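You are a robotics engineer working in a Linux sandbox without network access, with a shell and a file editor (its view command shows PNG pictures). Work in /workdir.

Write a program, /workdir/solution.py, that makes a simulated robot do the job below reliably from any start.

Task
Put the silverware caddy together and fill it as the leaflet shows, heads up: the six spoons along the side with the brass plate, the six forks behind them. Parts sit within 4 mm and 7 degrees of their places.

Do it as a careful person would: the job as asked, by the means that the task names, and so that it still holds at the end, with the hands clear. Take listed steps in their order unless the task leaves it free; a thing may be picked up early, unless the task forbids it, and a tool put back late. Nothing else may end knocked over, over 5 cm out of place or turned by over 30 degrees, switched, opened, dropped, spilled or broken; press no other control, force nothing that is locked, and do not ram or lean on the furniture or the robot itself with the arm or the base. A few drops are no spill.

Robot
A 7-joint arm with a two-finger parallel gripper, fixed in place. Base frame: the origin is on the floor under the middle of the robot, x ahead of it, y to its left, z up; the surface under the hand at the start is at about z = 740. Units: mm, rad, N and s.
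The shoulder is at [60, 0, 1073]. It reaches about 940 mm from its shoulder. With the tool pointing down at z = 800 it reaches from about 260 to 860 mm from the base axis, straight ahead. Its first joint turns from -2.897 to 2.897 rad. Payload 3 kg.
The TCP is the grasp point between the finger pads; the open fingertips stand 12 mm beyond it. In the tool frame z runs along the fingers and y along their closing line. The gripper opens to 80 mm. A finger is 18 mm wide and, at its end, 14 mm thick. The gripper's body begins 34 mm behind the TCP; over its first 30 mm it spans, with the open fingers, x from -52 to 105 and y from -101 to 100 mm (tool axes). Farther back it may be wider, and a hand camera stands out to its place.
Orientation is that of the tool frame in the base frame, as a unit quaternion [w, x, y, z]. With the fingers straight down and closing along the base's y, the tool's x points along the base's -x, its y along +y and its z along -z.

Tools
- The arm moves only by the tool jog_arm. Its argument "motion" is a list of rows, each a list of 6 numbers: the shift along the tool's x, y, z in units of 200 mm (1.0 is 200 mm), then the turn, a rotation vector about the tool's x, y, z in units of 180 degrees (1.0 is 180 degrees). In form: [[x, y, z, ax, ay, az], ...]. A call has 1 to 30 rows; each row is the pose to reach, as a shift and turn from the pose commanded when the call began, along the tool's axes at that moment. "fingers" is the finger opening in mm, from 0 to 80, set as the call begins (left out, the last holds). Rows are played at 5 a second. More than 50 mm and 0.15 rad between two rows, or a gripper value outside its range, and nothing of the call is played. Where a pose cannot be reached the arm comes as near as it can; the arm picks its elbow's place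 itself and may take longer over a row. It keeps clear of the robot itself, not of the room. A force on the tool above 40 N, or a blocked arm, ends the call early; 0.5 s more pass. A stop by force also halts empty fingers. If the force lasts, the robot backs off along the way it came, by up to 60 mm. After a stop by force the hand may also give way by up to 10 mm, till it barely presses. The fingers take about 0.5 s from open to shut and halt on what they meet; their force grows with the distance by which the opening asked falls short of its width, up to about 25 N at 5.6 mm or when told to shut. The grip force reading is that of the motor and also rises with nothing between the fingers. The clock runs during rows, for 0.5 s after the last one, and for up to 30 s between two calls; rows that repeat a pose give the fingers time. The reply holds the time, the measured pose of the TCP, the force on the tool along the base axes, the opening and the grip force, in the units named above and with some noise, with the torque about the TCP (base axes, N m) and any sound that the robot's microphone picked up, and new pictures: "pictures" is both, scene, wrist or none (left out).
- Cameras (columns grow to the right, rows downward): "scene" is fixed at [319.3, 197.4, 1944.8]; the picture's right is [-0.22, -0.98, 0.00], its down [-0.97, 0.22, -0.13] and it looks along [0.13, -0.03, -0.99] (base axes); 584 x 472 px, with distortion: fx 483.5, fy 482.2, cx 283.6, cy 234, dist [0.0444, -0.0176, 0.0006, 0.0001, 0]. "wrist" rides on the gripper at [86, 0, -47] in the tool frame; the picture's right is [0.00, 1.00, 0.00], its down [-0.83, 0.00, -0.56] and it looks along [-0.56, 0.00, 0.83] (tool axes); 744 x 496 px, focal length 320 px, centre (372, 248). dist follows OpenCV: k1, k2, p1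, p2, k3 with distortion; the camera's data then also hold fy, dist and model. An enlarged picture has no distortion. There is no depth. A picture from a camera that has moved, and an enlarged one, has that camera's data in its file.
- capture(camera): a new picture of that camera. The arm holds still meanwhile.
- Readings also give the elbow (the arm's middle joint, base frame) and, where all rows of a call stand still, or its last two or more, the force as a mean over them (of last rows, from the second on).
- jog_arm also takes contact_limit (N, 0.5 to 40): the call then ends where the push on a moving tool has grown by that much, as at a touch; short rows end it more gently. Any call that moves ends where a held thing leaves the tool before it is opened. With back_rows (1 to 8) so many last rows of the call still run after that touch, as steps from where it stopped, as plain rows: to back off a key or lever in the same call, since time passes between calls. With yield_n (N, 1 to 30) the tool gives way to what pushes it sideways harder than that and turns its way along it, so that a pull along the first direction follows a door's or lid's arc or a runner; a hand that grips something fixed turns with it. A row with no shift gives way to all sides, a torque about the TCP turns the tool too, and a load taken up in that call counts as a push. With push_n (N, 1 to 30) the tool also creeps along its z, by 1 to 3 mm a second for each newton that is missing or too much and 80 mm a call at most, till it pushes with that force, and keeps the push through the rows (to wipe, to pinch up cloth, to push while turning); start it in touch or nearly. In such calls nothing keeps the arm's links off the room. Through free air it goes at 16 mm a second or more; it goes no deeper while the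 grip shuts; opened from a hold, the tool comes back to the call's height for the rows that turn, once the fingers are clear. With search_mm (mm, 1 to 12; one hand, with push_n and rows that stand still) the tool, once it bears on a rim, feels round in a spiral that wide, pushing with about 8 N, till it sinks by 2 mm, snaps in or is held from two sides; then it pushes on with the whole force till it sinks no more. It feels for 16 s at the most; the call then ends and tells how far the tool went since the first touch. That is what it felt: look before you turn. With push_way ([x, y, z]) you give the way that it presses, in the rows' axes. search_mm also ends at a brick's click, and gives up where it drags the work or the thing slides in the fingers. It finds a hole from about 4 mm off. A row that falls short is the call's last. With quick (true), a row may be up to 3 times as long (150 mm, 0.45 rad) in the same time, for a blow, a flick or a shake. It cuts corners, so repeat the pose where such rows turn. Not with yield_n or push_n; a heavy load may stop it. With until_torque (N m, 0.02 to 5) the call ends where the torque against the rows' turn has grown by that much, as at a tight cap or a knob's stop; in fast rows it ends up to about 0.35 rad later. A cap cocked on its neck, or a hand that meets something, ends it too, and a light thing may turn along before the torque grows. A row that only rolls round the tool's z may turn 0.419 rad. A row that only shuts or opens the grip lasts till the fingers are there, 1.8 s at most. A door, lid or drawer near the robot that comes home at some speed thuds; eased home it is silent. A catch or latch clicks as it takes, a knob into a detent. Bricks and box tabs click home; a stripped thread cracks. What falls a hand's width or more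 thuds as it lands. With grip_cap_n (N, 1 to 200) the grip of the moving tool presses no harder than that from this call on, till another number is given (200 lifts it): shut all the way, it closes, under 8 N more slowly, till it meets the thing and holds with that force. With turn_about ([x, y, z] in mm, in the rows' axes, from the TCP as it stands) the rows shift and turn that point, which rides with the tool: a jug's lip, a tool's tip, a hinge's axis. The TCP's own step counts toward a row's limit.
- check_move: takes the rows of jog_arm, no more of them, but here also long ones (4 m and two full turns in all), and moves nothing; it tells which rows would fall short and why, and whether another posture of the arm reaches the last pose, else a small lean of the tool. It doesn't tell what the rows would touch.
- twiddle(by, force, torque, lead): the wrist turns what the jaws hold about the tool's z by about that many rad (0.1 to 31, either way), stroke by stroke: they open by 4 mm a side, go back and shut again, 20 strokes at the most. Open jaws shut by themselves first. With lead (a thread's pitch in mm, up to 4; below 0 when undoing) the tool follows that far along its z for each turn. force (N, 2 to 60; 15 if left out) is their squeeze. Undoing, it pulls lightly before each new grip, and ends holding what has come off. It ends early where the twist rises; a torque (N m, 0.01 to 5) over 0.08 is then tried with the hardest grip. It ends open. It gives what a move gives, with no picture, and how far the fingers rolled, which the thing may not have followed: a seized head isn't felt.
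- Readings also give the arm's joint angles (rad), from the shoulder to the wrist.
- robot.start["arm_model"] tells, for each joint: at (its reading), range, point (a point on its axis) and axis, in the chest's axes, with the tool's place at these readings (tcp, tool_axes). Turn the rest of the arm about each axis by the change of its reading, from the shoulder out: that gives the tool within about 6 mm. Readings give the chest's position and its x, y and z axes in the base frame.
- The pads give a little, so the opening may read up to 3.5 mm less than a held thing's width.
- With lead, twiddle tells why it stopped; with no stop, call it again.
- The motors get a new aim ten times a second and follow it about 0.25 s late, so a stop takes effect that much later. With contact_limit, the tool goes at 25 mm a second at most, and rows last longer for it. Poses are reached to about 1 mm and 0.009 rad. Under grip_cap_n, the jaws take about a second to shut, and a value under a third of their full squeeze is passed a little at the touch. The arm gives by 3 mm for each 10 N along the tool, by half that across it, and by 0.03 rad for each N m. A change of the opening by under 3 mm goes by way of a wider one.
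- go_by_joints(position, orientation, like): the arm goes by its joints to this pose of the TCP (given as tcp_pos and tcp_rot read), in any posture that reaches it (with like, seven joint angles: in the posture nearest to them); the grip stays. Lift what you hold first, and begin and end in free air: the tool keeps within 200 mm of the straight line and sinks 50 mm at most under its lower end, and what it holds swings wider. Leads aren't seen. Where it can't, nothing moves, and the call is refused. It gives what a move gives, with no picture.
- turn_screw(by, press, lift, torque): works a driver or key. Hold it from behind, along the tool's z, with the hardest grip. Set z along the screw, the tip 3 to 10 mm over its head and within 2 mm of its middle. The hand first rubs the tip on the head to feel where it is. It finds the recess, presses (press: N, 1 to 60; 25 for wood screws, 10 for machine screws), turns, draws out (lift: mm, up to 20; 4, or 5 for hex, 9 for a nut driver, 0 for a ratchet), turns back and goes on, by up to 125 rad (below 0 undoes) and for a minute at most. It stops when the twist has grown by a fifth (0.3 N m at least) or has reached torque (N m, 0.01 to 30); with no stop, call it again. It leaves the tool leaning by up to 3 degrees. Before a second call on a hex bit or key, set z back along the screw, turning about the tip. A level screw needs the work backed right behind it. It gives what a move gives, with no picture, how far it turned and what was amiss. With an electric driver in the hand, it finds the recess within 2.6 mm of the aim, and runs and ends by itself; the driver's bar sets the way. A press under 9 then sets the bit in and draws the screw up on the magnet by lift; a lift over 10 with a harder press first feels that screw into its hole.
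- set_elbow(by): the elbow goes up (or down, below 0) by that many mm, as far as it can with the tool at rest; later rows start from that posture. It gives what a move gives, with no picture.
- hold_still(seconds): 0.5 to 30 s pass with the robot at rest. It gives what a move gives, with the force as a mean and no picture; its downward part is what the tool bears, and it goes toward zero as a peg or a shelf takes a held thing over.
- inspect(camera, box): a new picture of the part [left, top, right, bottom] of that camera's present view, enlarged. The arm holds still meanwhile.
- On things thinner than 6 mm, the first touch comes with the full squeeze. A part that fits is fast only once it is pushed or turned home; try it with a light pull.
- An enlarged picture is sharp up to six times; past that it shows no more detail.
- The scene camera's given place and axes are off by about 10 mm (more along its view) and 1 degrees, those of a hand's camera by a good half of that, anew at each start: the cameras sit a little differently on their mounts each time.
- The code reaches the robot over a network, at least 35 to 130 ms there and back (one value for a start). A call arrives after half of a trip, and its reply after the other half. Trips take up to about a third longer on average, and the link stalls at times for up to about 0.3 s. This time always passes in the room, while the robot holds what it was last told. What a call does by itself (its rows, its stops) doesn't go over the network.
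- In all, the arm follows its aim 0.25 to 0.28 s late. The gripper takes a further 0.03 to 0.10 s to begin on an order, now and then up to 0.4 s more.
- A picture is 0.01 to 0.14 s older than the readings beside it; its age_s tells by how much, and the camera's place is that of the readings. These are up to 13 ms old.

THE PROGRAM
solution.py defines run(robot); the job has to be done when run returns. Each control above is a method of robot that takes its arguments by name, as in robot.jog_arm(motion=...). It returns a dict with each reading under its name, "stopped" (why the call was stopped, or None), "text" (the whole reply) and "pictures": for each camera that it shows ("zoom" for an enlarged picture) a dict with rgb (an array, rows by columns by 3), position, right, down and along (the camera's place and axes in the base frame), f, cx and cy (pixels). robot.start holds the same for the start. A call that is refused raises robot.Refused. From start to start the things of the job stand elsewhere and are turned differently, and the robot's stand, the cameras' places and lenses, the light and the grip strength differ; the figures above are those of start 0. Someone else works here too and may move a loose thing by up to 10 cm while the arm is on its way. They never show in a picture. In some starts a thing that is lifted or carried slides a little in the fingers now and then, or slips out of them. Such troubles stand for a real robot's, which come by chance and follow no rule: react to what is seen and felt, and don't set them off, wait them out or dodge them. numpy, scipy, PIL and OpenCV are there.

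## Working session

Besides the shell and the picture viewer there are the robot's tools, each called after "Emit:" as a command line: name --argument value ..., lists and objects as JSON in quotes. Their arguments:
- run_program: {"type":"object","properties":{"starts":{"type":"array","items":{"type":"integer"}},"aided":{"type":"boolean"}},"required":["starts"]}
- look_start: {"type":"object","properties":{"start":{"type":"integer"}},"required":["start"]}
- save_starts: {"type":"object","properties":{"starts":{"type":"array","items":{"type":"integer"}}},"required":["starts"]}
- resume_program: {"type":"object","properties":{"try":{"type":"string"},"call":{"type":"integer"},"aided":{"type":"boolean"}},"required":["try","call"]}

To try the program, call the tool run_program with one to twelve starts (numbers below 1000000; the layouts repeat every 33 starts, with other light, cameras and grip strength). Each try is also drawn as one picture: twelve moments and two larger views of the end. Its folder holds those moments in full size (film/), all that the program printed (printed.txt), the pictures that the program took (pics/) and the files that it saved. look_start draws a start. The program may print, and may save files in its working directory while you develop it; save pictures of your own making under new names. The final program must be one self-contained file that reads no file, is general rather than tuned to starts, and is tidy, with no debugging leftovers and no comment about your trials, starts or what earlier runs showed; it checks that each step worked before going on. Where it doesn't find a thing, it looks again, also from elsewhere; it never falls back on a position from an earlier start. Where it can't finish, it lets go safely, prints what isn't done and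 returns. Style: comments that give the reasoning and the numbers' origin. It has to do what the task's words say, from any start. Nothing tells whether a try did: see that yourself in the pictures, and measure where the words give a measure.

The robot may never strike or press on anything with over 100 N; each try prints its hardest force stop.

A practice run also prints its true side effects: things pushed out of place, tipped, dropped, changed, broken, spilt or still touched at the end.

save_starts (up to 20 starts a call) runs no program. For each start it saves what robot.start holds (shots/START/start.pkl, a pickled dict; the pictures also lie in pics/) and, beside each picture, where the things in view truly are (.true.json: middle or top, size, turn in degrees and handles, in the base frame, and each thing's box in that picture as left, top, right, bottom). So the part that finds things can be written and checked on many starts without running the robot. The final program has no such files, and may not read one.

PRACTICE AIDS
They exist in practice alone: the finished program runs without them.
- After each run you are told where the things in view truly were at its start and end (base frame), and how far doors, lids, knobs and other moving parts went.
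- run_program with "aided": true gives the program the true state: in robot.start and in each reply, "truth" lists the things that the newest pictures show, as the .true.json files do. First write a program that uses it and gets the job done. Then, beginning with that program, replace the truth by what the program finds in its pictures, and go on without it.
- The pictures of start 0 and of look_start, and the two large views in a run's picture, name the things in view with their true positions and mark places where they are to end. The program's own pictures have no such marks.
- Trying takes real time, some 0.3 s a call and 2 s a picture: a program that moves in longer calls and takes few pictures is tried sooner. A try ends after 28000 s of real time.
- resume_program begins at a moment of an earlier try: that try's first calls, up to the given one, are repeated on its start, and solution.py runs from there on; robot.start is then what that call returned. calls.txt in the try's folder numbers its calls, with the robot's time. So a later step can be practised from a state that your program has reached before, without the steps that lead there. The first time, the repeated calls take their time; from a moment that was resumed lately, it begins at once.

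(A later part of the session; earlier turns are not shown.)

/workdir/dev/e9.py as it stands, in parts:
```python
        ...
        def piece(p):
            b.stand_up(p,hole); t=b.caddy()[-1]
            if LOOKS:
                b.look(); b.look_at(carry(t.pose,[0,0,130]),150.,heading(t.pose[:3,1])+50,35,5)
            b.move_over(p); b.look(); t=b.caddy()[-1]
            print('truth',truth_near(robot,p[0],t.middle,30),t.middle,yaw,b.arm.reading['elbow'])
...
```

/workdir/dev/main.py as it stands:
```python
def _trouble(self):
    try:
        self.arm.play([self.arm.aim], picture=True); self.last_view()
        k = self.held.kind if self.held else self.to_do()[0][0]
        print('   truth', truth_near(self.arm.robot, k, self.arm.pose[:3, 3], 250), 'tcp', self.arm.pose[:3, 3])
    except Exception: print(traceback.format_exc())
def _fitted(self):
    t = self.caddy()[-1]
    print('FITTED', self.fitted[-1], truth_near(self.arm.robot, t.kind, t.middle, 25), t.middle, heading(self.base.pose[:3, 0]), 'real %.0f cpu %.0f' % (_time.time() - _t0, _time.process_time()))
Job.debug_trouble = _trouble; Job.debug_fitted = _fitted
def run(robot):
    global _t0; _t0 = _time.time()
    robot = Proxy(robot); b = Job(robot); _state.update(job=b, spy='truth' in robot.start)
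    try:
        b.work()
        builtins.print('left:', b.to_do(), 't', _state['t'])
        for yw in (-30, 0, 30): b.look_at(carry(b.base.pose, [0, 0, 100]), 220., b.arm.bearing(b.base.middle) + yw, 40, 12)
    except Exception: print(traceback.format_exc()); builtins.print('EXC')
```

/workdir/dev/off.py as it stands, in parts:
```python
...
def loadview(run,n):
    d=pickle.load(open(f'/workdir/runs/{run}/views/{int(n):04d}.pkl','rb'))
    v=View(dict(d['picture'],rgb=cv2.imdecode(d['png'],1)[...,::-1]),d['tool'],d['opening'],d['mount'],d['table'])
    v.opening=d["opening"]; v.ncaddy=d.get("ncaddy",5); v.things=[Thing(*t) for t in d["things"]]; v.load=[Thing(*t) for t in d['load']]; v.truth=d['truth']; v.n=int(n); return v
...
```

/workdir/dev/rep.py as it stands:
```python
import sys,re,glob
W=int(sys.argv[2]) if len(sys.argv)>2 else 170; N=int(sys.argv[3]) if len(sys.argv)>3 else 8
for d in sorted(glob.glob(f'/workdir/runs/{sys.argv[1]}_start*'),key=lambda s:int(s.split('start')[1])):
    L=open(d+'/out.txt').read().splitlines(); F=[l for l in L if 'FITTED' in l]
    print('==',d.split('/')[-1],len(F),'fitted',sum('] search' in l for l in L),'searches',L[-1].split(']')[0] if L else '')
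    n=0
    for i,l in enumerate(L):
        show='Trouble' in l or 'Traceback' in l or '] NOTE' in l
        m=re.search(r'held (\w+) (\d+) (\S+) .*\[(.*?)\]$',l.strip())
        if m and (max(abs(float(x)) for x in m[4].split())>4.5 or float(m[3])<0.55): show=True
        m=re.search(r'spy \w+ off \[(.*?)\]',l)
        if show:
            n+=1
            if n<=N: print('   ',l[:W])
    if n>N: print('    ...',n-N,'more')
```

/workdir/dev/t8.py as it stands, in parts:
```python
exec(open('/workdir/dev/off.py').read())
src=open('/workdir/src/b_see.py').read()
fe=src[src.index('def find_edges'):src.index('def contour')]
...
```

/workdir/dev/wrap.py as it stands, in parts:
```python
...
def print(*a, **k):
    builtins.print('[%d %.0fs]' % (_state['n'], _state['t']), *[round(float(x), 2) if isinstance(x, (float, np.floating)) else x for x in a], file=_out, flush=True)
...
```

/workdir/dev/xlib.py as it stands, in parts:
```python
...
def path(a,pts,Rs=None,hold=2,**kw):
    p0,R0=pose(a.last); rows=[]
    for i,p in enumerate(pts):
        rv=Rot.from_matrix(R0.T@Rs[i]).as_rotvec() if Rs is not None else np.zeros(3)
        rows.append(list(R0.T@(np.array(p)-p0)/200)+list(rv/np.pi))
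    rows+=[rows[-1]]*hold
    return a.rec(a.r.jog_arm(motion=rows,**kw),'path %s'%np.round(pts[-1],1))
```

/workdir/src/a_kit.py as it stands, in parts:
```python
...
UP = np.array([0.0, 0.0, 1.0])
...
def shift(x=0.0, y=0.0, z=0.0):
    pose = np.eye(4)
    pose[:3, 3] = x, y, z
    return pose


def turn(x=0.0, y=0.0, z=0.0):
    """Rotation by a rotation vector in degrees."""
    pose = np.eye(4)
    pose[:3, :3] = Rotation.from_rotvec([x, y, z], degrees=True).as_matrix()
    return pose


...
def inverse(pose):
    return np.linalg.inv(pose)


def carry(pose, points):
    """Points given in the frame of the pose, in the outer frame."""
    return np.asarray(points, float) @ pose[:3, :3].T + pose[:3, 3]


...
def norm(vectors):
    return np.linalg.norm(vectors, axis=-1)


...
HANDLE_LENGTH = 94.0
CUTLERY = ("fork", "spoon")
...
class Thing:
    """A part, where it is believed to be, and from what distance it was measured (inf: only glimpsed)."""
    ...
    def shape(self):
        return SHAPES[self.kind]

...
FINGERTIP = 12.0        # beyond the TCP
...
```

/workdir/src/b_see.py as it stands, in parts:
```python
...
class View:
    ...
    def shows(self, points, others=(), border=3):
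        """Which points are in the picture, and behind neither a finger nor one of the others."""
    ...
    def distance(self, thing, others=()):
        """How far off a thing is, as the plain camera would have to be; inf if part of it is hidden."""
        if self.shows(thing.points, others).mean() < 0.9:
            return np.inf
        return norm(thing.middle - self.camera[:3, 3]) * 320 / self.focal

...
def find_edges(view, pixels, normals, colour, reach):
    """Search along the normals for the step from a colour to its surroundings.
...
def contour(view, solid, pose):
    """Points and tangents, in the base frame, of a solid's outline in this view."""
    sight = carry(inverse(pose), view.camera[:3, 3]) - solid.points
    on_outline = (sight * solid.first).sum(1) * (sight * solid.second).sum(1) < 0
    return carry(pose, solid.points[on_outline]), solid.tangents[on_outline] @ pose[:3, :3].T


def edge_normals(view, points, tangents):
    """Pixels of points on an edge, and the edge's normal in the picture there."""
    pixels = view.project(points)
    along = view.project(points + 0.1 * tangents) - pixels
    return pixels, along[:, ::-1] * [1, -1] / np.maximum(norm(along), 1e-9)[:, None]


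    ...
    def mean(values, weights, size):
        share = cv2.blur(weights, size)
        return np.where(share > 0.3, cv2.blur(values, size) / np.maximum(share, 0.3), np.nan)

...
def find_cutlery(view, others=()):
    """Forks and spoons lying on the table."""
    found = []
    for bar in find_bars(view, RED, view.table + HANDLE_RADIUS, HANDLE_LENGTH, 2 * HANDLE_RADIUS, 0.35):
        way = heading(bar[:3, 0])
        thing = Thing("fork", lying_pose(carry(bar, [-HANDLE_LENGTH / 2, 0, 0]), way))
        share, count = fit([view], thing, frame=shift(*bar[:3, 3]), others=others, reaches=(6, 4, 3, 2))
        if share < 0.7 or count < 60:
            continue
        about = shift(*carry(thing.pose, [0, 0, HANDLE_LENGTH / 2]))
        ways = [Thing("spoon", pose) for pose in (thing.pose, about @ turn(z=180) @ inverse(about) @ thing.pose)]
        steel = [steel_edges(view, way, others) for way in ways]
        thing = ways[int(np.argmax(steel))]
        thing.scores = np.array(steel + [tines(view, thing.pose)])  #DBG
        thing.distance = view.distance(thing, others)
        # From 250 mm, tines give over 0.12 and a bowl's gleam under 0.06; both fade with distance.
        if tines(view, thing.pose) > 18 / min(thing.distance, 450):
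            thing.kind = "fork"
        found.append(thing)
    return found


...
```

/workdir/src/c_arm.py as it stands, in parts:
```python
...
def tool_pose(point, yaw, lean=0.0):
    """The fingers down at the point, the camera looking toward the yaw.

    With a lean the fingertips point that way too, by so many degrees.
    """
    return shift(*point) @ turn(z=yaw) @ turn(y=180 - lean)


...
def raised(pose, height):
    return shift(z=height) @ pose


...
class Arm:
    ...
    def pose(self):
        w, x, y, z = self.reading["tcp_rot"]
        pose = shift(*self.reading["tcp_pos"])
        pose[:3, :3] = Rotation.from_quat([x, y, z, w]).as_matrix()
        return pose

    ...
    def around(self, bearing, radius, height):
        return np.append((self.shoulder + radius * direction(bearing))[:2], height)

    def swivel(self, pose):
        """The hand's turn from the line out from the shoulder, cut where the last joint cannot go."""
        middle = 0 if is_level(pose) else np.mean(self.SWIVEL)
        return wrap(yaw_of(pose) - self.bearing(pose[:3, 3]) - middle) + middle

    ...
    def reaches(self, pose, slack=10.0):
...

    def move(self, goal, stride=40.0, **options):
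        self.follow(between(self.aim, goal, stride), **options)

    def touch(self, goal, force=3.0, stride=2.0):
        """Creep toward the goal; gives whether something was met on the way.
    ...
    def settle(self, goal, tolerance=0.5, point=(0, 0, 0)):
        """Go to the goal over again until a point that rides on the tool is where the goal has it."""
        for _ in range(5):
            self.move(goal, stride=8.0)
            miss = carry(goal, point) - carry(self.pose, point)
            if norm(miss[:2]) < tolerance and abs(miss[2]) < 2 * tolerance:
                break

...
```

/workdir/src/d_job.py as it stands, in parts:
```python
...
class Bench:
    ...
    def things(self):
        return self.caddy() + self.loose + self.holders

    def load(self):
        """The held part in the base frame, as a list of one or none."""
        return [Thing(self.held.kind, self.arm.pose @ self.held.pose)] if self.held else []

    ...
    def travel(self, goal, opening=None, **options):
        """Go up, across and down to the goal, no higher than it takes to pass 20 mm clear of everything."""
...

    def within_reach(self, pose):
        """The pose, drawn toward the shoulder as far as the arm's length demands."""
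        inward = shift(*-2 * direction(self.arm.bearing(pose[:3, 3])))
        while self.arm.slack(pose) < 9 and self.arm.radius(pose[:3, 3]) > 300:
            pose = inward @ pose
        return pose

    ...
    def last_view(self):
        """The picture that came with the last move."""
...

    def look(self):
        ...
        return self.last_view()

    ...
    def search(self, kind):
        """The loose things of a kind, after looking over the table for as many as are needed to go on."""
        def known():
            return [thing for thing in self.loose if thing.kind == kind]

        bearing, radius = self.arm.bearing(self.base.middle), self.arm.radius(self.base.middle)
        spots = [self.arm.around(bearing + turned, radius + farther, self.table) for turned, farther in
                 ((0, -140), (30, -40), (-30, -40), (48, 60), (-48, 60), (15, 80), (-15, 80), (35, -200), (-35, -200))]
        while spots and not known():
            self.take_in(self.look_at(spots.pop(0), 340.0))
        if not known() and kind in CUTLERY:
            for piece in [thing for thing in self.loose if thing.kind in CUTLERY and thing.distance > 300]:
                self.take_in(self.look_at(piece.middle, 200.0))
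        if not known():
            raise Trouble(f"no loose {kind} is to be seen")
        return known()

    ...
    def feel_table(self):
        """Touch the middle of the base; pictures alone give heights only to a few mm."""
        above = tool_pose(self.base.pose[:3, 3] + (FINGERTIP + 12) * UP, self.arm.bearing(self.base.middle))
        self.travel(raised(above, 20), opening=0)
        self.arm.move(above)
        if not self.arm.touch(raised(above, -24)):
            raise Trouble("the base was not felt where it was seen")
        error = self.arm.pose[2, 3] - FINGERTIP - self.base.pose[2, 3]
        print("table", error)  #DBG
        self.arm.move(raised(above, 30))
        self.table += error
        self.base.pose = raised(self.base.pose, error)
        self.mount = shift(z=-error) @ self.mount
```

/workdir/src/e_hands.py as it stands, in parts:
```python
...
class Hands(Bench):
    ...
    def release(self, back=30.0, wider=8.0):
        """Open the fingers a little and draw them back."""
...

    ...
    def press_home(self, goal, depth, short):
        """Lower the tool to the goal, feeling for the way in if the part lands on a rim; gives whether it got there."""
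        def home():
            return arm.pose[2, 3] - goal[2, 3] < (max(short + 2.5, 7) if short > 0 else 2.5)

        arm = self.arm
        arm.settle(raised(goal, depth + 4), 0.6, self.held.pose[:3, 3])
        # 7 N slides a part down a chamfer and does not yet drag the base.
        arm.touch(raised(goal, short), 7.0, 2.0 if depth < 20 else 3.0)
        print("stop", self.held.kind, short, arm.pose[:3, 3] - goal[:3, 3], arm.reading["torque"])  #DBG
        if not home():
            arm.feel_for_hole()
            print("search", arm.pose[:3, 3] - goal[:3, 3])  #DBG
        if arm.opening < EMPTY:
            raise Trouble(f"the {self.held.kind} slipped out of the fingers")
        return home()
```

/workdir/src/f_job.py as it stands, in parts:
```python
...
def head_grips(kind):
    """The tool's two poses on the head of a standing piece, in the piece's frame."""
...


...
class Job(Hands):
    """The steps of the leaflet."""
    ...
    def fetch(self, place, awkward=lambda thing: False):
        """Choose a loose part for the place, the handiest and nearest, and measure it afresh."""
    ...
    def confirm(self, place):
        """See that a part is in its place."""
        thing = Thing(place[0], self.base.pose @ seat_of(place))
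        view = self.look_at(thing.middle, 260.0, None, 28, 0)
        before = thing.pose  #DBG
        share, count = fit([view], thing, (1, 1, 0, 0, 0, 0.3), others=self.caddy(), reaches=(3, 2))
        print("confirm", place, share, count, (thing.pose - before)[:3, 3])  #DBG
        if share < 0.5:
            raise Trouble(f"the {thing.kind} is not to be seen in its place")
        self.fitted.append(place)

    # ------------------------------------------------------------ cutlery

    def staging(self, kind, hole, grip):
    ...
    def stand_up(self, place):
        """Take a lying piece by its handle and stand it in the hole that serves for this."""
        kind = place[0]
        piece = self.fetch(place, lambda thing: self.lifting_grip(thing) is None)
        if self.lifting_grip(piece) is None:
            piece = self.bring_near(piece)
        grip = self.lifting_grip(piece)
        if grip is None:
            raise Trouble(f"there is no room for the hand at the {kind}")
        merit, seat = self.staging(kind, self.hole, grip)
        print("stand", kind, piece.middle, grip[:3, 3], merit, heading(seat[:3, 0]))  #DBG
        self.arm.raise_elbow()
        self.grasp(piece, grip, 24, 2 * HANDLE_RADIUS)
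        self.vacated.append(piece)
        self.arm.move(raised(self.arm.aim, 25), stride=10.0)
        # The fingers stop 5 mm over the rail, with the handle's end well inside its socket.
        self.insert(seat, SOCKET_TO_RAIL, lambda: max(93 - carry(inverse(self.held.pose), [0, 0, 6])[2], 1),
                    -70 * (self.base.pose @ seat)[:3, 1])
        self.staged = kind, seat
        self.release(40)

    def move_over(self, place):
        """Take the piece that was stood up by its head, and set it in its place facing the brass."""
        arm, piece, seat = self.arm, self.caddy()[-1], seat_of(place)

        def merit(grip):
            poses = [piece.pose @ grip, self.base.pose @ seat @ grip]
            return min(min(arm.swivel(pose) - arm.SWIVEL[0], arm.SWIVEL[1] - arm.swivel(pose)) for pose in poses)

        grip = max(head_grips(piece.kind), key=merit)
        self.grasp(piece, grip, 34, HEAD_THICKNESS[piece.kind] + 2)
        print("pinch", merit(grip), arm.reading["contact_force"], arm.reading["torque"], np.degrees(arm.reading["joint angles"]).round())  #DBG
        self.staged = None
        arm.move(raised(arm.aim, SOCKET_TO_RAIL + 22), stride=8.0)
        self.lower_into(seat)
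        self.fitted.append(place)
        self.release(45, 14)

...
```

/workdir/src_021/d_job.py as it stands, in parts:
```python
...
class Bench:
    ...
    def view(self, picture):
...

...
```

```bash
cd /workdir; cat > dev/moved.py <<'E'
import glob,pickle,sys,os,numpy as np
for d in sorted(glob.glob('/workdir/runs/%s_start*'%sys.argv[1])):
    seen={}; 
    for f in sorted(glob.glob(d+'/views/*.pkl')):
        v=pickle.load(open(f,'rb')); T=v['truth'] or []; T=T['things'] if isinstance(T,dict) else T
        if v['load']: continue
        for x in T:
            k=x['name'].split()[-1]; c=np.array(x['centre'])
            if c[2]>815 and k!='end' : continue
            L=seen.setdefault(k,[])
            if not any(np.linalg.norm(c-p)<3 for p,_ in L): L.append((c,int(f[-8:-4])))
    print(os.path.basename(d),{k:len(v) for k,v in seen.items()}, [(k,n,c.tolist()) for k,v in seen.items() for c,n in v[{'fork':6,'spoon':6,'rail':2,'end':4,'base':1}.get(k,99):]])
E
python3 dev/moved.py '02[0123]'
```

```text
020_start1 {'base': 1, 'end': 4, 'rail': 2, 'fork': 6, 'spoon': 6} []
020_start11 {'base': 1, 'end': 3, 'rail': 2, 'fork': 6, 'spoon': 5} []
020_start2 {'base': 1, 'end': 4, 'rail': 2, 'fork': 6, 'spoon': 5} []
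021_start1 {'base': 1, 'end': 4, 'rail': 3, 'fork': 6, 'spoon': 6} [('rail', 43, [637.0, 297.0, 746.0])]
021_start11 {'base': 1, 'end': 4, 'rail': 2, 'fork': 6, 'spoon': 5} []
021_start2 {'base': 1, 'end': 4, 'rail': 2, 'fork': 6, 'spoon': 5} []
021_start6 {'base': 1, 'end': 2, 'rail': 2, 'fork': 6, 'spoon': 5} []
022_start0 {'base': 1, 'end': 4, 'rail': 2, 'fork': 6, 'spoon': 5} []
022_start11 {'base': 1, 'end': 4, 'rail': 2, 'fork': 6, 'spoon': 5} []
022_start3 {'base': 1, 'end': 4, 'rail': 2, 'fork': 6, 'spoon': 5} []
022_start6 {'base': 1, 'end': 4, 'rail': 3, 'fork': 6, 'spoon': 5} [('rail', 54, [476.0, 290.0, 746.0])]
023_start33 {'base': 1, 'end': 4, 'rail': 2, 'fork': 6, 'spoon': 5} []
023_start34 {'base': 1, 'end': 4, 'rail': 2, 'fork': 6, 'spoon': 6} []
023_start35 {'base': 1, 'end': 4, 'rail': 2, 'fork': 6, 'spoon': 5} []
023_start36 {'base': 1, 'end': 4, 'rail': 3, 'fork': 6, 'spoon': 5} [('rail', 78, [301.0, 615.0, 746.0])]
023_start37 {'base': 1, 'end': 4, 'rail': 2, 'fork': 6, 'spoon': 5} []
023_start38 {'base': 1, 'end': 4, 'rail': 2, 'fork': 6, 'spoon': 5} []
023_start39 {'base': 1, 'end': 4, 'rail': 2, 'fork': 6, 'spoon': 5} []
023_start40 {'base': 1, 'end': 4, 'rail': 2, 'fork': 6, 'spoon': 5} []
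023_start41 {'base': 1, 'end': 4, 'rail': 2, 'fork': 6, 'spoon': 5} []
023_start42 {'base': 1, 'end': 4, 'rail': 2, 'fork': 6, 'spoon': 5} []
023_start43 {'base': 1, 'end': 4, 'rail': 2, 'fork': 6, 'spoon': 5} []
023_start44 {'base': 1, 'end': 4, 'rail': 2, 'fork': 6, 'spoon': 6} []
```

```bash
cd /workdir; cp -r src src_023; python3 - <<'E'
import re
p='src/b_see.py'; s=open(p).read()
i=s.index("        about = shift(*carry(thing.pose, [0, 0, HANDLE_LENGTH / 2]))")
s=s[:i]+'''        # A handle looks alike from both ends; the steel tells where the head is, and of what kind.
        about = shift(*carry(thing.pose, [0, 0, HANDLE_LENGTH / 2]))
        poses = thing.pose, about @ turn(z=180) @ inverse(about) @ thing.pose
        thing = max((Thing(kind, pose) for kind in CUTLERY for pose in poses),
                    key=lambda piece: steel_edges(view, piece, others))
        thing.distance = view.distance(thing, others)
        found.append(thing)
    return found


def steel_edges(view, piece, others):
    """How clearly the picture shows the sides of this piece's ferrule, neck and head, each from 0 to 1, summed.

    The head counts only up to its widest part, since tines blur into the table.
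    """
    points, tangents = map(np.vstack, zip(*(contour(view, solid, piece.pose) for solid in piece.shape.solids[1:])))
    keep = view.shows(points, others) & (abs(tangents @ piece.pose[:3, 2]) > 0.6)
    offsets, contrast = find_edges(view, *edge_normals(view, points, tangents), None, 2.5)
    clear, along = np.minimum(contrast / 0.3, 1) * (abs(offsets) < 1.8), carry(inverse(piece.pose), points)[:, 2]
    stretches = [keep & (low < along) & (along < high) for low, high in ((94, 108), (108, 129), (133, 160))]
    # A hidden stretch counts for something between bare table and steel.
    return sum(clear[stretch].mean() if stretch.sum() > 3 else 0.25 for stretch in stretches)
'''
open(p,'w').write(s)
E
cat > dev/t25.py <<'E'
exec(open('/workdir/dev/off.py').read())
D=pickle.load(open('/workdir/dev/cls.pkl','rb'))
cache={}
def gv(d):
    k=(d['run'],d['n'])
    if k not in cache: cache.clear(); cache[k]=loadview(*k)
    return cache[k]
R=[]
for d in D:
    v=gv(d); p=d['pose']; a=shift(*carry(p,[0,0,47])); q=a@turn(z=180)@inverse(a)@p
    if d['off']>25: p,q=q,p
    other='fork' if d['true']=='spoon' else 'spoon'
    s=[steel_edges(v,Thing(k,P),v.things[:v.ncaddy]) for P in (p,q) for k in (d['true'],other)]
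    R.append([v.distance(Thing(d['true'],p),v.things[:v.ncaddy]),s[0]-s[1],s[0]-max(s[2:]),d['off']>25])
R=np.array(R)
for name,m in (('near',R[:,0]<300),('far',(R[:,0]>=300)&np.isfinite(R[:,0])),('part',~np.isfinite(R[:,0]))):
    print(name,m.sum(),'kind margin',np.percentile(R[m,1],[0,2,10,50]),(R[m,1]<=0).sum(),'way margin',np.percentile(R[m,2],[0,2,10,50]),(R[m,2]<=0).sum(),'old way errors',R[m,3].sum())
E
python3 dev/t25.py
```

```text
near 206 kind margin [-0.02  0.01  0.4   0.69] 4 way margin [-2.64 -2.19  1.73  2.3 ] 6 old way errors 6.0
far 274 kind margin [-0.18  0.03  0.22  0.55] 5 way margin [-2.74  1.17  1.63  2.08] 3 old way errors 3.0
part 59 kind margin [-0.19 -0.04  0.    0.25] 18 way margin [-2.63 -2.61 -1.87  1.45] 9 old way errors 9.0
```

```bash
cd /workdir; sed -i "s/^R=np.array(R)/R=np.array(R); print([(d['run'],d['n'],round(d['off'])) for d in D if d['off']>25]); R=R[R[:,3]==0]/" dev/t25.py; python3 dev/t25.py
```

```text
[('022_start3', 71, 99), ('022_start3', 289, 98), ('022_start3', 383, 98), ('022_start6', 56, 70), ('022_start6', 59, 70), ('022_start6', 288, 70), ('022_start6', 374, 69), ('023_start34', 250, 95), ('023_start34', 341, 95), ('023_start35', 316, 90), ('023_start36', 279, 99), ('023_start36', 370, 99), ('023_start37', 327, 84), ('023_start38', 234, 80), ('023_start38', 320, 79), ('023_start39', 320, 69), ('023_start42', 293, 78), ('023_start43', 329, 92)]
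near 200 kind margin [0.15 0.26 0.44 0.7 ] 0 way margin [1.33 1.5  1.84 2.31] 0 old way errors 0.0
far 271 kind margin [-0.18  0.07  0.23  0.55] 2 way margin [1.   1.24 1.66 2.09] 0 old way errors 0.0
part 50 kind margin [-0.19 -0.04  0.    0.37] 14 way margin [0.4  0.42 0.75 1.58] 0 old way errors 0.0
```

```bash
cd /workdir; python3 - <<'E'
def sub(p,a,b):
    s=open(p).read(); assert s.count(a)==1,(p,a,s.count(a)); open(p,'w').write(s.replace(a,b))
sub('src/c_arm.py','''    def move(self, goal, stride=40.0, **options):''','''    def untwist(self, goal):
        """Go by the joints to a pose high in free air, in the posture of the start turned toward it."""
        like = [np.radians(self.bearing(goal[:3, 3])), *self.robot.start["joint angles"][1:]]
        x, y, z, w = Rotation.from_matrix(goal[:3, :3]).as_quat().tolist()
        self.reading = self.robot.go_by_joints(position=goal[:3, 3].tolist(), orientation=[w, x, y, z],
                                               like=[float(angle) for angle in like])
        self.aim = self.pose

    def move(self, goal, stride=40.0, **options):''')
sub('src/d_job.py','''    def within_reach(self, pose):''','''    def rest(self):
        """Draw the hand back and put the arm in its plain posture.

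        Going by the joints it may sink 50 mm and tilt, so it starts 200 mm over the tallest piece.
        """
        arm = self.arm
        bearing = arm.bearing(self.base.middle if self.base else arm.aim[:3, 3])
        home = tool_pose(arm.around(bearing, 400, self.table + 410), bearing)
        try:
            self.travel(home)
        except Trouble:
            # A twisted arm may fall short, which does no harm once it is up.
            if arm.pose[2, 3] < home[2, 3] - 40:
                raise
        arm.untwist(home)

    def within_reach(self, pose):''')
sub('src/d_job.py','''        self.travel(raised(above, 20), opening=0)
        self.arm.move(above)
        if not self.arm.touch(raised(above, -24)):''','''        self.travel(raised(above, 20), opening=3)
        self.arm.move(above)
        if not self.arm.touch(raised(above, -14), stride=1.0):''')
sub('src/d_job.py','''above = tool_pose(self.base.pose[:3, 3] + (FINGERTIP + 12) * UP,''','''above = tool_pose(self.base.pose[:3, 3] + (FINGERTIP + 7) * UP,''')
sub('src/d_job.py','''if thing.kind in CUTLERY and thing.distance > 300]:''','''if thing.kind in CUTLERY]:''')
sub('src/e_hands.py','''        arm.settle(raised(goal, depth + 4), 0.6, self.held.pose[:3, 3])
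        # 7 N slides a part down a chamfer and does not yet drag the base.
        arm.touch(raised(goal, short), 7.0, 2.0 if depth < 20 else 3.0)
        print("stop", self.held.kind, short, arm.pose[:3, 3] - goal[:3, 3], arm.reading["torque"])  #DBG
        if not home():
''','''        # A tenon has only 0.5 mm of play, and feeling round for it tends to
        # twist the end in the fingers; so it is first tried 1 mm to each side.
        nudges = [(0, 0), (1, 0), (-1, 0), (0, 1), (0, -1)] if self.held.kind == "end" else [(0, 0)]
        for x, y in nudges:
            aim = shift(*self.base.pose[:3, :3] @ [x, y, 0]) @ goal
            arm.settle(raised(aim, depth + 4), 0.6, self.held.pose[:3, 3])
            # 7 N slides a part down a chamfer and does not yet drag the base.
            arm.touch(raised(aim, short), 7.0, 2.0 if depth < 20 else 3.0)
            print("stop", self.held.kind, short, arm.pose[:3, 3] - goal[:3, 3], arm.reading["torque"])  #DBG
            if home():
                break
        else:
''')
sub('src/f_job.py','''        kind = place[0]
        piece = self.fetch(place, lambda''','''        kind = place[0]
        # Rows let the third joint drift, and past 60 degrees the arm begins to turn over.
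        if abs(np.degrees(self.arm.reading["joint angles"][2])) > 35:
            self.rest()
        piece = self.fetch(place, lambda''')
sub('src/f_job.py','''        grip = max(head_grips(piece.kind), key=merit)
''','''        grip = max(head_grips(piece.kind), key=merit)
        self.debug_hover(piece, grip)  #DBG
''')
sub('src/f_job.py','''        self.fitted.append(place)
        self.release(45, 14)
''','''        self.fitted.append(place)
        self.release(45, 14)
        print("placed view"); self.look()  #DBG
''')
E
cat >> dev/main.py <<'E'
def _hover(self, piece, grip):
    goal = piece.pose @ grip; over = piece.points[:, 2].max() + FINGERTIP + 26 - goal[2, 3]
    for _ in range(20):
        a = np.random.uniform(-180, 180); g = piece.pose @ turn(z=a) @ grip
        if self.arm.reaches(raised(g, over)) and abs(self.arm.swivel(g) - 40) < 130: break
    self.travel(raised(g, over), 34, picture=True); self.last_view(); print('hover odd', a)
    self.travel(raised(goal, over), 34, picture=True); self.last_view(); print('hover')
Job.debug_hover = _hover
E
dev/build.sh
```

```text
1669 solution.py
```

Emit:
run_program --starts '[66,69,74,72,77,70]' --aided true

```text
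start 66: the program ran to its end; ended at 1295 s after 478 calls; force stops 0; side effects: none; picture: runs/024_start66/film.png
truly, at the start (base frame, mm): slate caddy base middle [610.0, 129.0, 753.0], turned -89.0 degrees; pine tree end middle [462.0, 240.0, 813.0], turned -109.0 degrees; pine tree end middle [461.0, 51.0, 813.0], turned -100.0 degrees; caddy rail middle [597.0, 332.0, 746.0], turned 0.0 degrees; caddy rail middle [576.0, -80.0, 746.0], turned 2.0 degrees; bistro fork middle [539.0, 383.0, 747.0], turned -91.0 degrees; bistro fork middle [541.0, 435.0, 747.0], turned -88.0 degrees; bistro fork middle [547.0, 478.0, 747.0], turned -90.0 degrees; bistro fork middle [535.0, 521.0, 747.0], turned -92.0 degrees; bistro fork middle [526.0, 570.0, 747.0], turned -89.0 degrees; bistro fork middle [662.0, 651.0, 747.0], turned -84.0 degrees; bistro spoon middle [532.0, -150.0, 747.0], turned -92.0 degrees; bistro spoon middle [538.0, -193.0, 747.0], turned -88.0 degrees; bistro spoon middle [544.0, -242.0, 747.0], turned -90.0 degrees; bistro spoon middle [526.0, -291.0, 747.0], turned -90.0 degrees; bistro spoon middle [538.0, -334.0, 747.0], turned -88.0 degrees
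truly, at the end (base frame, mm): slate caddy base middle [610.0, 129.0, 753.0], turned -89.0 degrees; pine tree end middle [608.0, 276.0, 818.0], turned -179.0 degrees; pine tree end middle [612.0, -18.0, 818.0], turned -179.0 degrees; caddy rail middle [645.0, 129.0, 824.0], turned 91.0 degrees; caddy rail middle [576.0, 128.0, 824.0], turned 91.0 degrees; bistro fork middle [643.0, 195.0, 850.0], turned -89.0 degrees; bistro fork middle [646.0, 20.0, 850.0], turned -89.0 degrees; bistro fork middle [646.0, 64.0, 850.0], turned -89.0 degrees; bistro fork middle [645.0, 108.0, 850.0], turned -89.0 degrees; bistro fork middle [645.0, 151.0, 850.0], turned -89.0 degrees; bistro fork middle [644.0, 241.0, 850.0], turned -89.0 degrees; bistro spoon middle [579.0, 17.0, 847.0], turned -89.0 degrees; bistro spoon middle [579.0, 63.0, 847.0], turned -89.0 degrees; bistro spoon middle [576.0, 106.0, 847.0], turned -89.0 degrees; bistro spoon middle [576.0, 149.0, 847.0], turned -89.0 degrees; bistro spoon middle [575.0, 194.0, 847.0], turned -89.0 degrees
left: [] t 1285.2

start 69: the program ran to its end; ended at 1279 s after 522 calls; force stops 0; side effects: none; picture: runs/024_start69/film.png
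truly, at the start (base frame, mm): slate caddy base middle [487.0, 501.0, 753.0], turned -44.0 degrees; pine tree end middle [313.0, 489.0, 813.0], turned -17.0 degrees; pine tree end middle [470.0, 346.0, 813.0], turned -35.0 degrees; caddy rail middle [308.0, 630.0, 746.0], turned 45.0 degrees; caddy rail middle [603.0, 326.0, 746.0], turned 44.0 degrees; bistro fork middle [236.0, 625.0, 747.0], turned -44.0 degrees; bistro fork middle [181.0, 655.0, 747.0], turned -43.0 degrees; bistro fork middle [155.0, 689.0, 747.0], turned -45.0 degrees; bistro fork middle [116.0, 711.0, 747.0], turned -47.0 degrees; bistro fork middle [115.0, 774.0, 747.0], turned -45.0 degrees; bistro fork middle [27.0, 807.0, 747.0], turned -26.0 degrees; bistro spoon middle [589.0, 235.0, 747.0], turned -47.0 degrees; bistro spoon middle [623.0, 209.0, 747.0], turned -43.0 degrees; bistro spoon middle [662.0, 178.0, 747.0], turned -45.0 degrees; bistro spoon middle [688.0, 135.0, 747.0], turned -47.0 degrees; bistro spoon middle [723.0, 109.0, 747.0], turned -43.0 degrees
truly, at the end (base frame, mm): slate caddy base middle [487.0, 501.0, 753.0], turned -44.0 degrees; pine tree end middle [380.0, 602.0, 818.0], turned -133.0 degrees; pine tree end middle [594.0, 400.0, 818.0], turned -133.0 degrees; caddy rail middle [463.0, 477.0, 824.0], turned 136.0 degrees; caddy rail middle [509.0, 526.0, 824.0], turned 137.0 degrees; bistro fork middle [587.0, 450.0, 850.0], turned -43.0 degrees; bistro fork middle [557.0, 480.0, 850.0], turned -43.0 degrees; bistro fork middle [528.0, 511.0, 850.0], turned -43.0 degrees; bistro fork middle [494.0, 541.0, 850.0], turned -44.0 degrees; bistro fork middle [461.0, 572.0, 850.0], turned -44.0 degrees; bistro fork middle [430.0, 603.0, 850.0], turned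 -44.0 degrees; bistro spoon middle [542.0, 402.0, 847.0], turned -44.0 degrees; bistro spoon middle [511.0, 432.0, 847.0], turned -43.0 degrees; bistro spoon middle [478.0, 461.0, 847.0], turned -43.0 degrees; bistro spoon middle [446.0, 491.0, 847.0], turned -43.0 degrees; bistro spoon middle [414.0, 521.0, 847.0], turned -44.0 degrees
left: [] t 1268.7

start 74: the program ran to its end; ended at 1270 s after 485 calls; force stops 0; side effects: none; picture: runs/024_start74/film.png
truly, at the start (base frame, mm): slate caddy base middle [538.0, 498.0, 753.0], turned -46.0 degrees; pine tree end middle [363.0, 421.0, 813.0], turned -40.0 degrees; pine tree end middle [514.0, 328.0, 813.0], turned -51.0 degrees; caddy rail middle [361.0, 611.0, 746.0], turned 48.0 degrees; caddy rail middle [664.0, 322.0, 746.0], turned 45.0 degrees; bistro fork middle [275.0, 607.0, 747.0], turned -50.0 degrees; bistro fork middle [251.0, 655.0, 747.0], turned -43.0 degrees; bistro fork middle [226.0, 689.0, 747.0], turned -45.0 degrees; bistro fork middle [187.0, 711.0, 747.0], turned -47.0 degrees; bistro fork middle [177.0, 770.0, 747.0], turned -46.0 degrees; bistro fork middle [91.0, 813.0, 747.0], turned -58.0 degrees; bistro spoon middle [651.0, 238.0, 747.0], turned -46.0 degrees; bistro spoon middle [690.0, 205.0, 747.0], turned -44.0 degrees; bistro spoon middle [733.0, 178.0, 747.0], turned -45.0 degrees; bistro spoon middle [759.0, 135.0, 747.0], turned -47.0 degrees; bistro spoon middle [793.0, 109.0, 747.0], turned -43.0 degrees
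truly, at the end (base frame, mm): slate caddy base middle [538.0, 498.0, 753.0], turned -46.0 degrees; pine tree end middle [436.0, 604.0, 818.0], turned -136.0 degrees; pine tree end middle [640.0, 392.0, 818.0], turned -136.0 degrees; caddy rail middle [562.0, 521.0, 824.0], turned 134.0 degrees; caddy rail middle [514.0, 475.0, 824.0], turned 134.0 degrees; bistro fork middle [640.0, 443.0, 850.0], turned -46.0 degrees; bistro fork middle [608.0, 474.0, 850.0], turned -46.0 degrees; bistro fork middle [577.0, 506.0, 850.0], turned -46.0 degrees; bistro fork middle [547.0, 535.0, 850.0], turned -46.0 degrees; bistro fork middle [515.0, 569.0, 850.0], turned -46.0 degrees; bistro fork middle [485.0, 601.0, 850.0], turned -46.0 degrees; bistro spoon middle [589.0, 395.0, 847.0], turned -46.0 degrees; bistro spoon middle [559.0, 427.0, 847.0], turned -46.0 degrees; bistro spoon middle [531.0, 458.0, 847.0], turned -46.0 degrees; bistro spoon middle [500.0, 490.0, 847.0], turned -46.0 degrees; bistro spoon middle [468.0, 522.0, 847.0], turned -46.0 degrees
left: [('spoon', -110.0, -34.0)] t 1260.2

start 72: the program ran to its end; ended at 1454 s after 536 calls; force stops 0; side effects: none; picture: runs/024_start72/film.png
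truly, at the start (base frame, mm): slate caddy base middle [416.0, 521.0, 753.0], turned -16.0 degrees; pine tree end middle [248.0, 413.0, 813.0], turned -19.0 degrees; pine tree end middle [346.0, 324.0, 813.0], turned -36.0 degrees; caddy rail middle [223.0, 622.0, 746.0], turned 45.0 degrees; caddy rail middle [521.0, 316.0, 746.0], turned 44.0 degrees; bistro fork middle [162.0, 624.0, 747.0], turned -45.0 degrees; bistro fork middle [124.0, 659.0, 747.0], turned -41.0 degrees; bistro fork middle [72.0, 678.0, 747.0], turned -45.0 degrees; bistro fork middle [46.0, 711.0, 747.0], turned -47.0 degrees; bistro fork middle [14.0, 751.0, 747.0], turned -43.0 degrees; bistro fork middle [18.0, 836.0, 747.0], turned -54.0 degrees; bistro spoon middle [518.0, 235.0, 747.0], turned -47.0 degrees; bistro spoon middle [552.0, 209.0, 747.0], turned -43.0 degrees; bistro spoon middle [591.0, 178.0, 747.0], turned -45.0 degrees; bistro spoon middle [618.0, 135.0, 747.0], turned -47.0 degrees; bistro spoon middle [652.0, 109.0, 747.0], turned -43.0 degrees
truly, at the end (base frame, mm): slate caddy base middle [416.0, 521.0, 753.0], turned -16.0 degrees; pine tree end middle [275.0, 562.0, 818.0], turned -107.0 degrees; pine tree end middle [557.0, 480.0, 818.0], turned -106.0 degrees; caddy rail middle [426.0, 554.0, 824.0], turned 164.0 degrees; caddy rail middle [406.0, 488.0, 824.0], turned 164.0 degrees; bistro fork middle [319.0, 585.0, 850.0], turned -16.0 degrees; bistro fork middle [363.0, 573.0, 850.0], turned -16.0 degrees; bistro fork middle [404.0, 561.0, 850.0], turned -17.0 degrees; bistro fork middle [447.0, 548.0, 850.0], turned -16.0 degrees; bistro fork middle [489.0, 534.0, 850.0], turned -16.0 degrees; bistro fork middle [530.0, 521.0, 850.0], turned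 -16.0 degrees; bistro spoon middle [301.0, 519.0, 847.0], turned -17.0 degrees; bistro spoon middle [343.0, 506.0, 847.0], turned -16.0 degrees; bistro spoon middle [386.0, 494.0, 847.0], turned -16.0 degrees; bistro spoon middle [428.0, 483.0, 847.0], turned -16.0 degrees; bistro spoon middle [470.0, 468.0, 847.0], turned -16.0 degrees
left: [] t 1443.5

start 77: the program ran to its end; ended at 1542 s after 499 calls; force stops 0; side effects: none; picture: runs/024_start77/film.png
truly, at the start (base frame, mm): slate caddy base middle [450.0, 409.0, 753.0], turned 150.0 degrees; pine tree end middle [252.0, 344.0, 813.0], turned -59.0 degrees; pine tree end middle [399.0, 244.0, 813.0], turned -38.0 degrees; caddy rail middle [310.0, 567.0, 746.0], turned 45.0 degrees; caddy rail middle [570.0, 224.0, 746.0], turned 43.0 degrees; bistro fork middle [186.0, 520.0, 747.0], turned -47.0 degrees; bistro fork middle [145.0, 549.0, 747.0], turned -43.0 degrees; bistro fork middle [119.0, 583.0, 747.0], turned -45.0 degrees; bistro fork middle [87.0, 611.0, 747.0], turned -44.0 degrees; bistro fork middle [37.0, 631.0, 747.0], turned -43.0 degrees; bistro fork middle [56.0, 752.0, 747.0], turned -42.0 degrees; bistro spoon middle [553.0, 129.0, 747.0], turned -46.0 degrees; bistro spoon middle [587.0, 103.0, 747.0], turned -43.0 degrees; bistro spoon middle [627.0, 72.0, 747.0], turned -45.0 degrees; bistro spoon middle [653.0, 29.0, 747.0], turned -46.0 degrees; bistro spoon middle [687.0, 3.0, 747.0], turned -43.0 degrees
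truly, at the end (base frame, mm): slate caddy base middle [450.0, 409.0, 753.0], turned 150.0 degrees; pine tree end middle [323.0, 482.0, 818.0], turned -120.0 degrees; pine tree end middle [578.0, 336.0, 818.0], turned -119.0 degrees; caddy rail middle [467.0, 438.0, 824.0], turned 150.0 degrees; caddy rail middle [433.0, 380.0, 824.0], turned 150.0 degrees; bistro fork middle [337.0, 435.0, 850.0], turned 151.0 degrees; bistro fork middle [376.0, 413.0, 850.0], turned 150.0 degrees; bistro fork middle [414.0, 391.0, 850.0], turned 150.0 degrees; bistro fork middle [452.0, 368.0, 850.0], turned 150.0 degrees; bistro fork middle [491.0, 347.0, 850.0], turned 150.0 degrees; bistro fork middle [528.0, 325.0, 850.0], turned 150.0 degrees; bistro spoon middle [372.0, 494.0, 847.0], turned 150.0 degrees; bistro spoon middle [409.0, 473.0, 847.0], turned 150.0 degrees; bistro spoon middle [448.0, 448.0, 847.0], turned 150.0 degrees; bistro spoon middle [485.0, 428.0, 847.0], turned 150.0 degrees; bistro spoon middle [525.0, 407.0, 847.0], turned 150.0 degrees
left: [] t 1532.3

start 70: the program ran to its end; ended at 1428 s after 496 calls; force stops 0; side effects: none; picture: runs/024_start70/film.png
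truly, at the start (base frame, mm): slate caddy base middle [532.0, 483.0, 753.0], turned -45.0 degrees; pine tree end middle [323.0, 457.0, 813.0], turned -58.0 degrees; pine tree end middle [487.0, 289.0, 813.0], turned -52.0 degrees; caddy rail middle [329.0, 586.0, 746.0], turned 45.0 degrees; caddy rail middle [635.0, 307.0, 746.0], turned 46.0 degrees; bistro fork middle [246.0, 585.0, 747.0], turned -43.0 degrees; bistro fork middle [216.0, 620.0, 747.0], turned -43.0 degrees; bistro fork middle [190.0, 654.0, 747.0], turned -45.0 degrees; bistro fork middle [152.0, 676.0, 747.0], turned -46.0 degrees; bistro fork middle [103.0, 692.0, 747.0], turned -43.0 degrees; bistro fork middle [118.0, 811.0, 747.0], turned -47.0 degrees; bistro spoon middle [619.0, 207.0, 747.0], turned -40.0 degrees; bistro spoon middle [658.0, 174.0, 747.0], turned -43.0 degrees; bistro spoon middle [697.0, 143.0, 747.0], turned -45.0 degrees; bistro spoon middle [724.0, 100.0, 747.0], turned -46.0 degrees; bistro spoon middle [758.0, 74.0, 747.0], turned -43.0 degrees
truly, at the end (base frame, mm): slate caddy base middle [532.0, 483.0, 753.0], turned -45.0 degrees; pine tree end middle [428.0, 588.0, 818.0], turned -135.0 degrees; pine tree end middle [635.0, 379.0, 818.0], turned -135.0 degrees; caddy rail middle [508.0, 460.0, 824.0], turned 134.0 degrees; caddy rail middle [556.0, 507.0, 824.0], turned 135.0 degrees; bistro fork middle [478.0, 586.0, 850.0], turned -46.0 degrees; bistro fork middle [509.0, 553.0, 850.0], turned -46.0 degrees; bistro fork middle [541.0, 524.0, 850.0], turned -46.0 degrees; bistro fork middle [572.0, 492.0, 850.0], turned -46.0 degrees; bistro fork middle [602.0, 462.0, 850.0], turned -46.0 degrees; bistro fork middle [633.0, 430.0, 850.0], turned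 -46.0 degrees; bistro spoon middle [430.0, 537.0, 847.0], turned -46.0 degrees; bistro spoon middle [462.0, 506.0, 847.0], turned -45.0 degrees; bistro spoon middle [492.0, 475.0, 847.0], turned -46.0 degrees; bistro spoon middle [523.0, 444.0, 847.0], turned -46.0 degrees; bistro spoon middle [554.0, 413.0, 847.0], turned -46.0 degrees
left: [] t 1418.1
```

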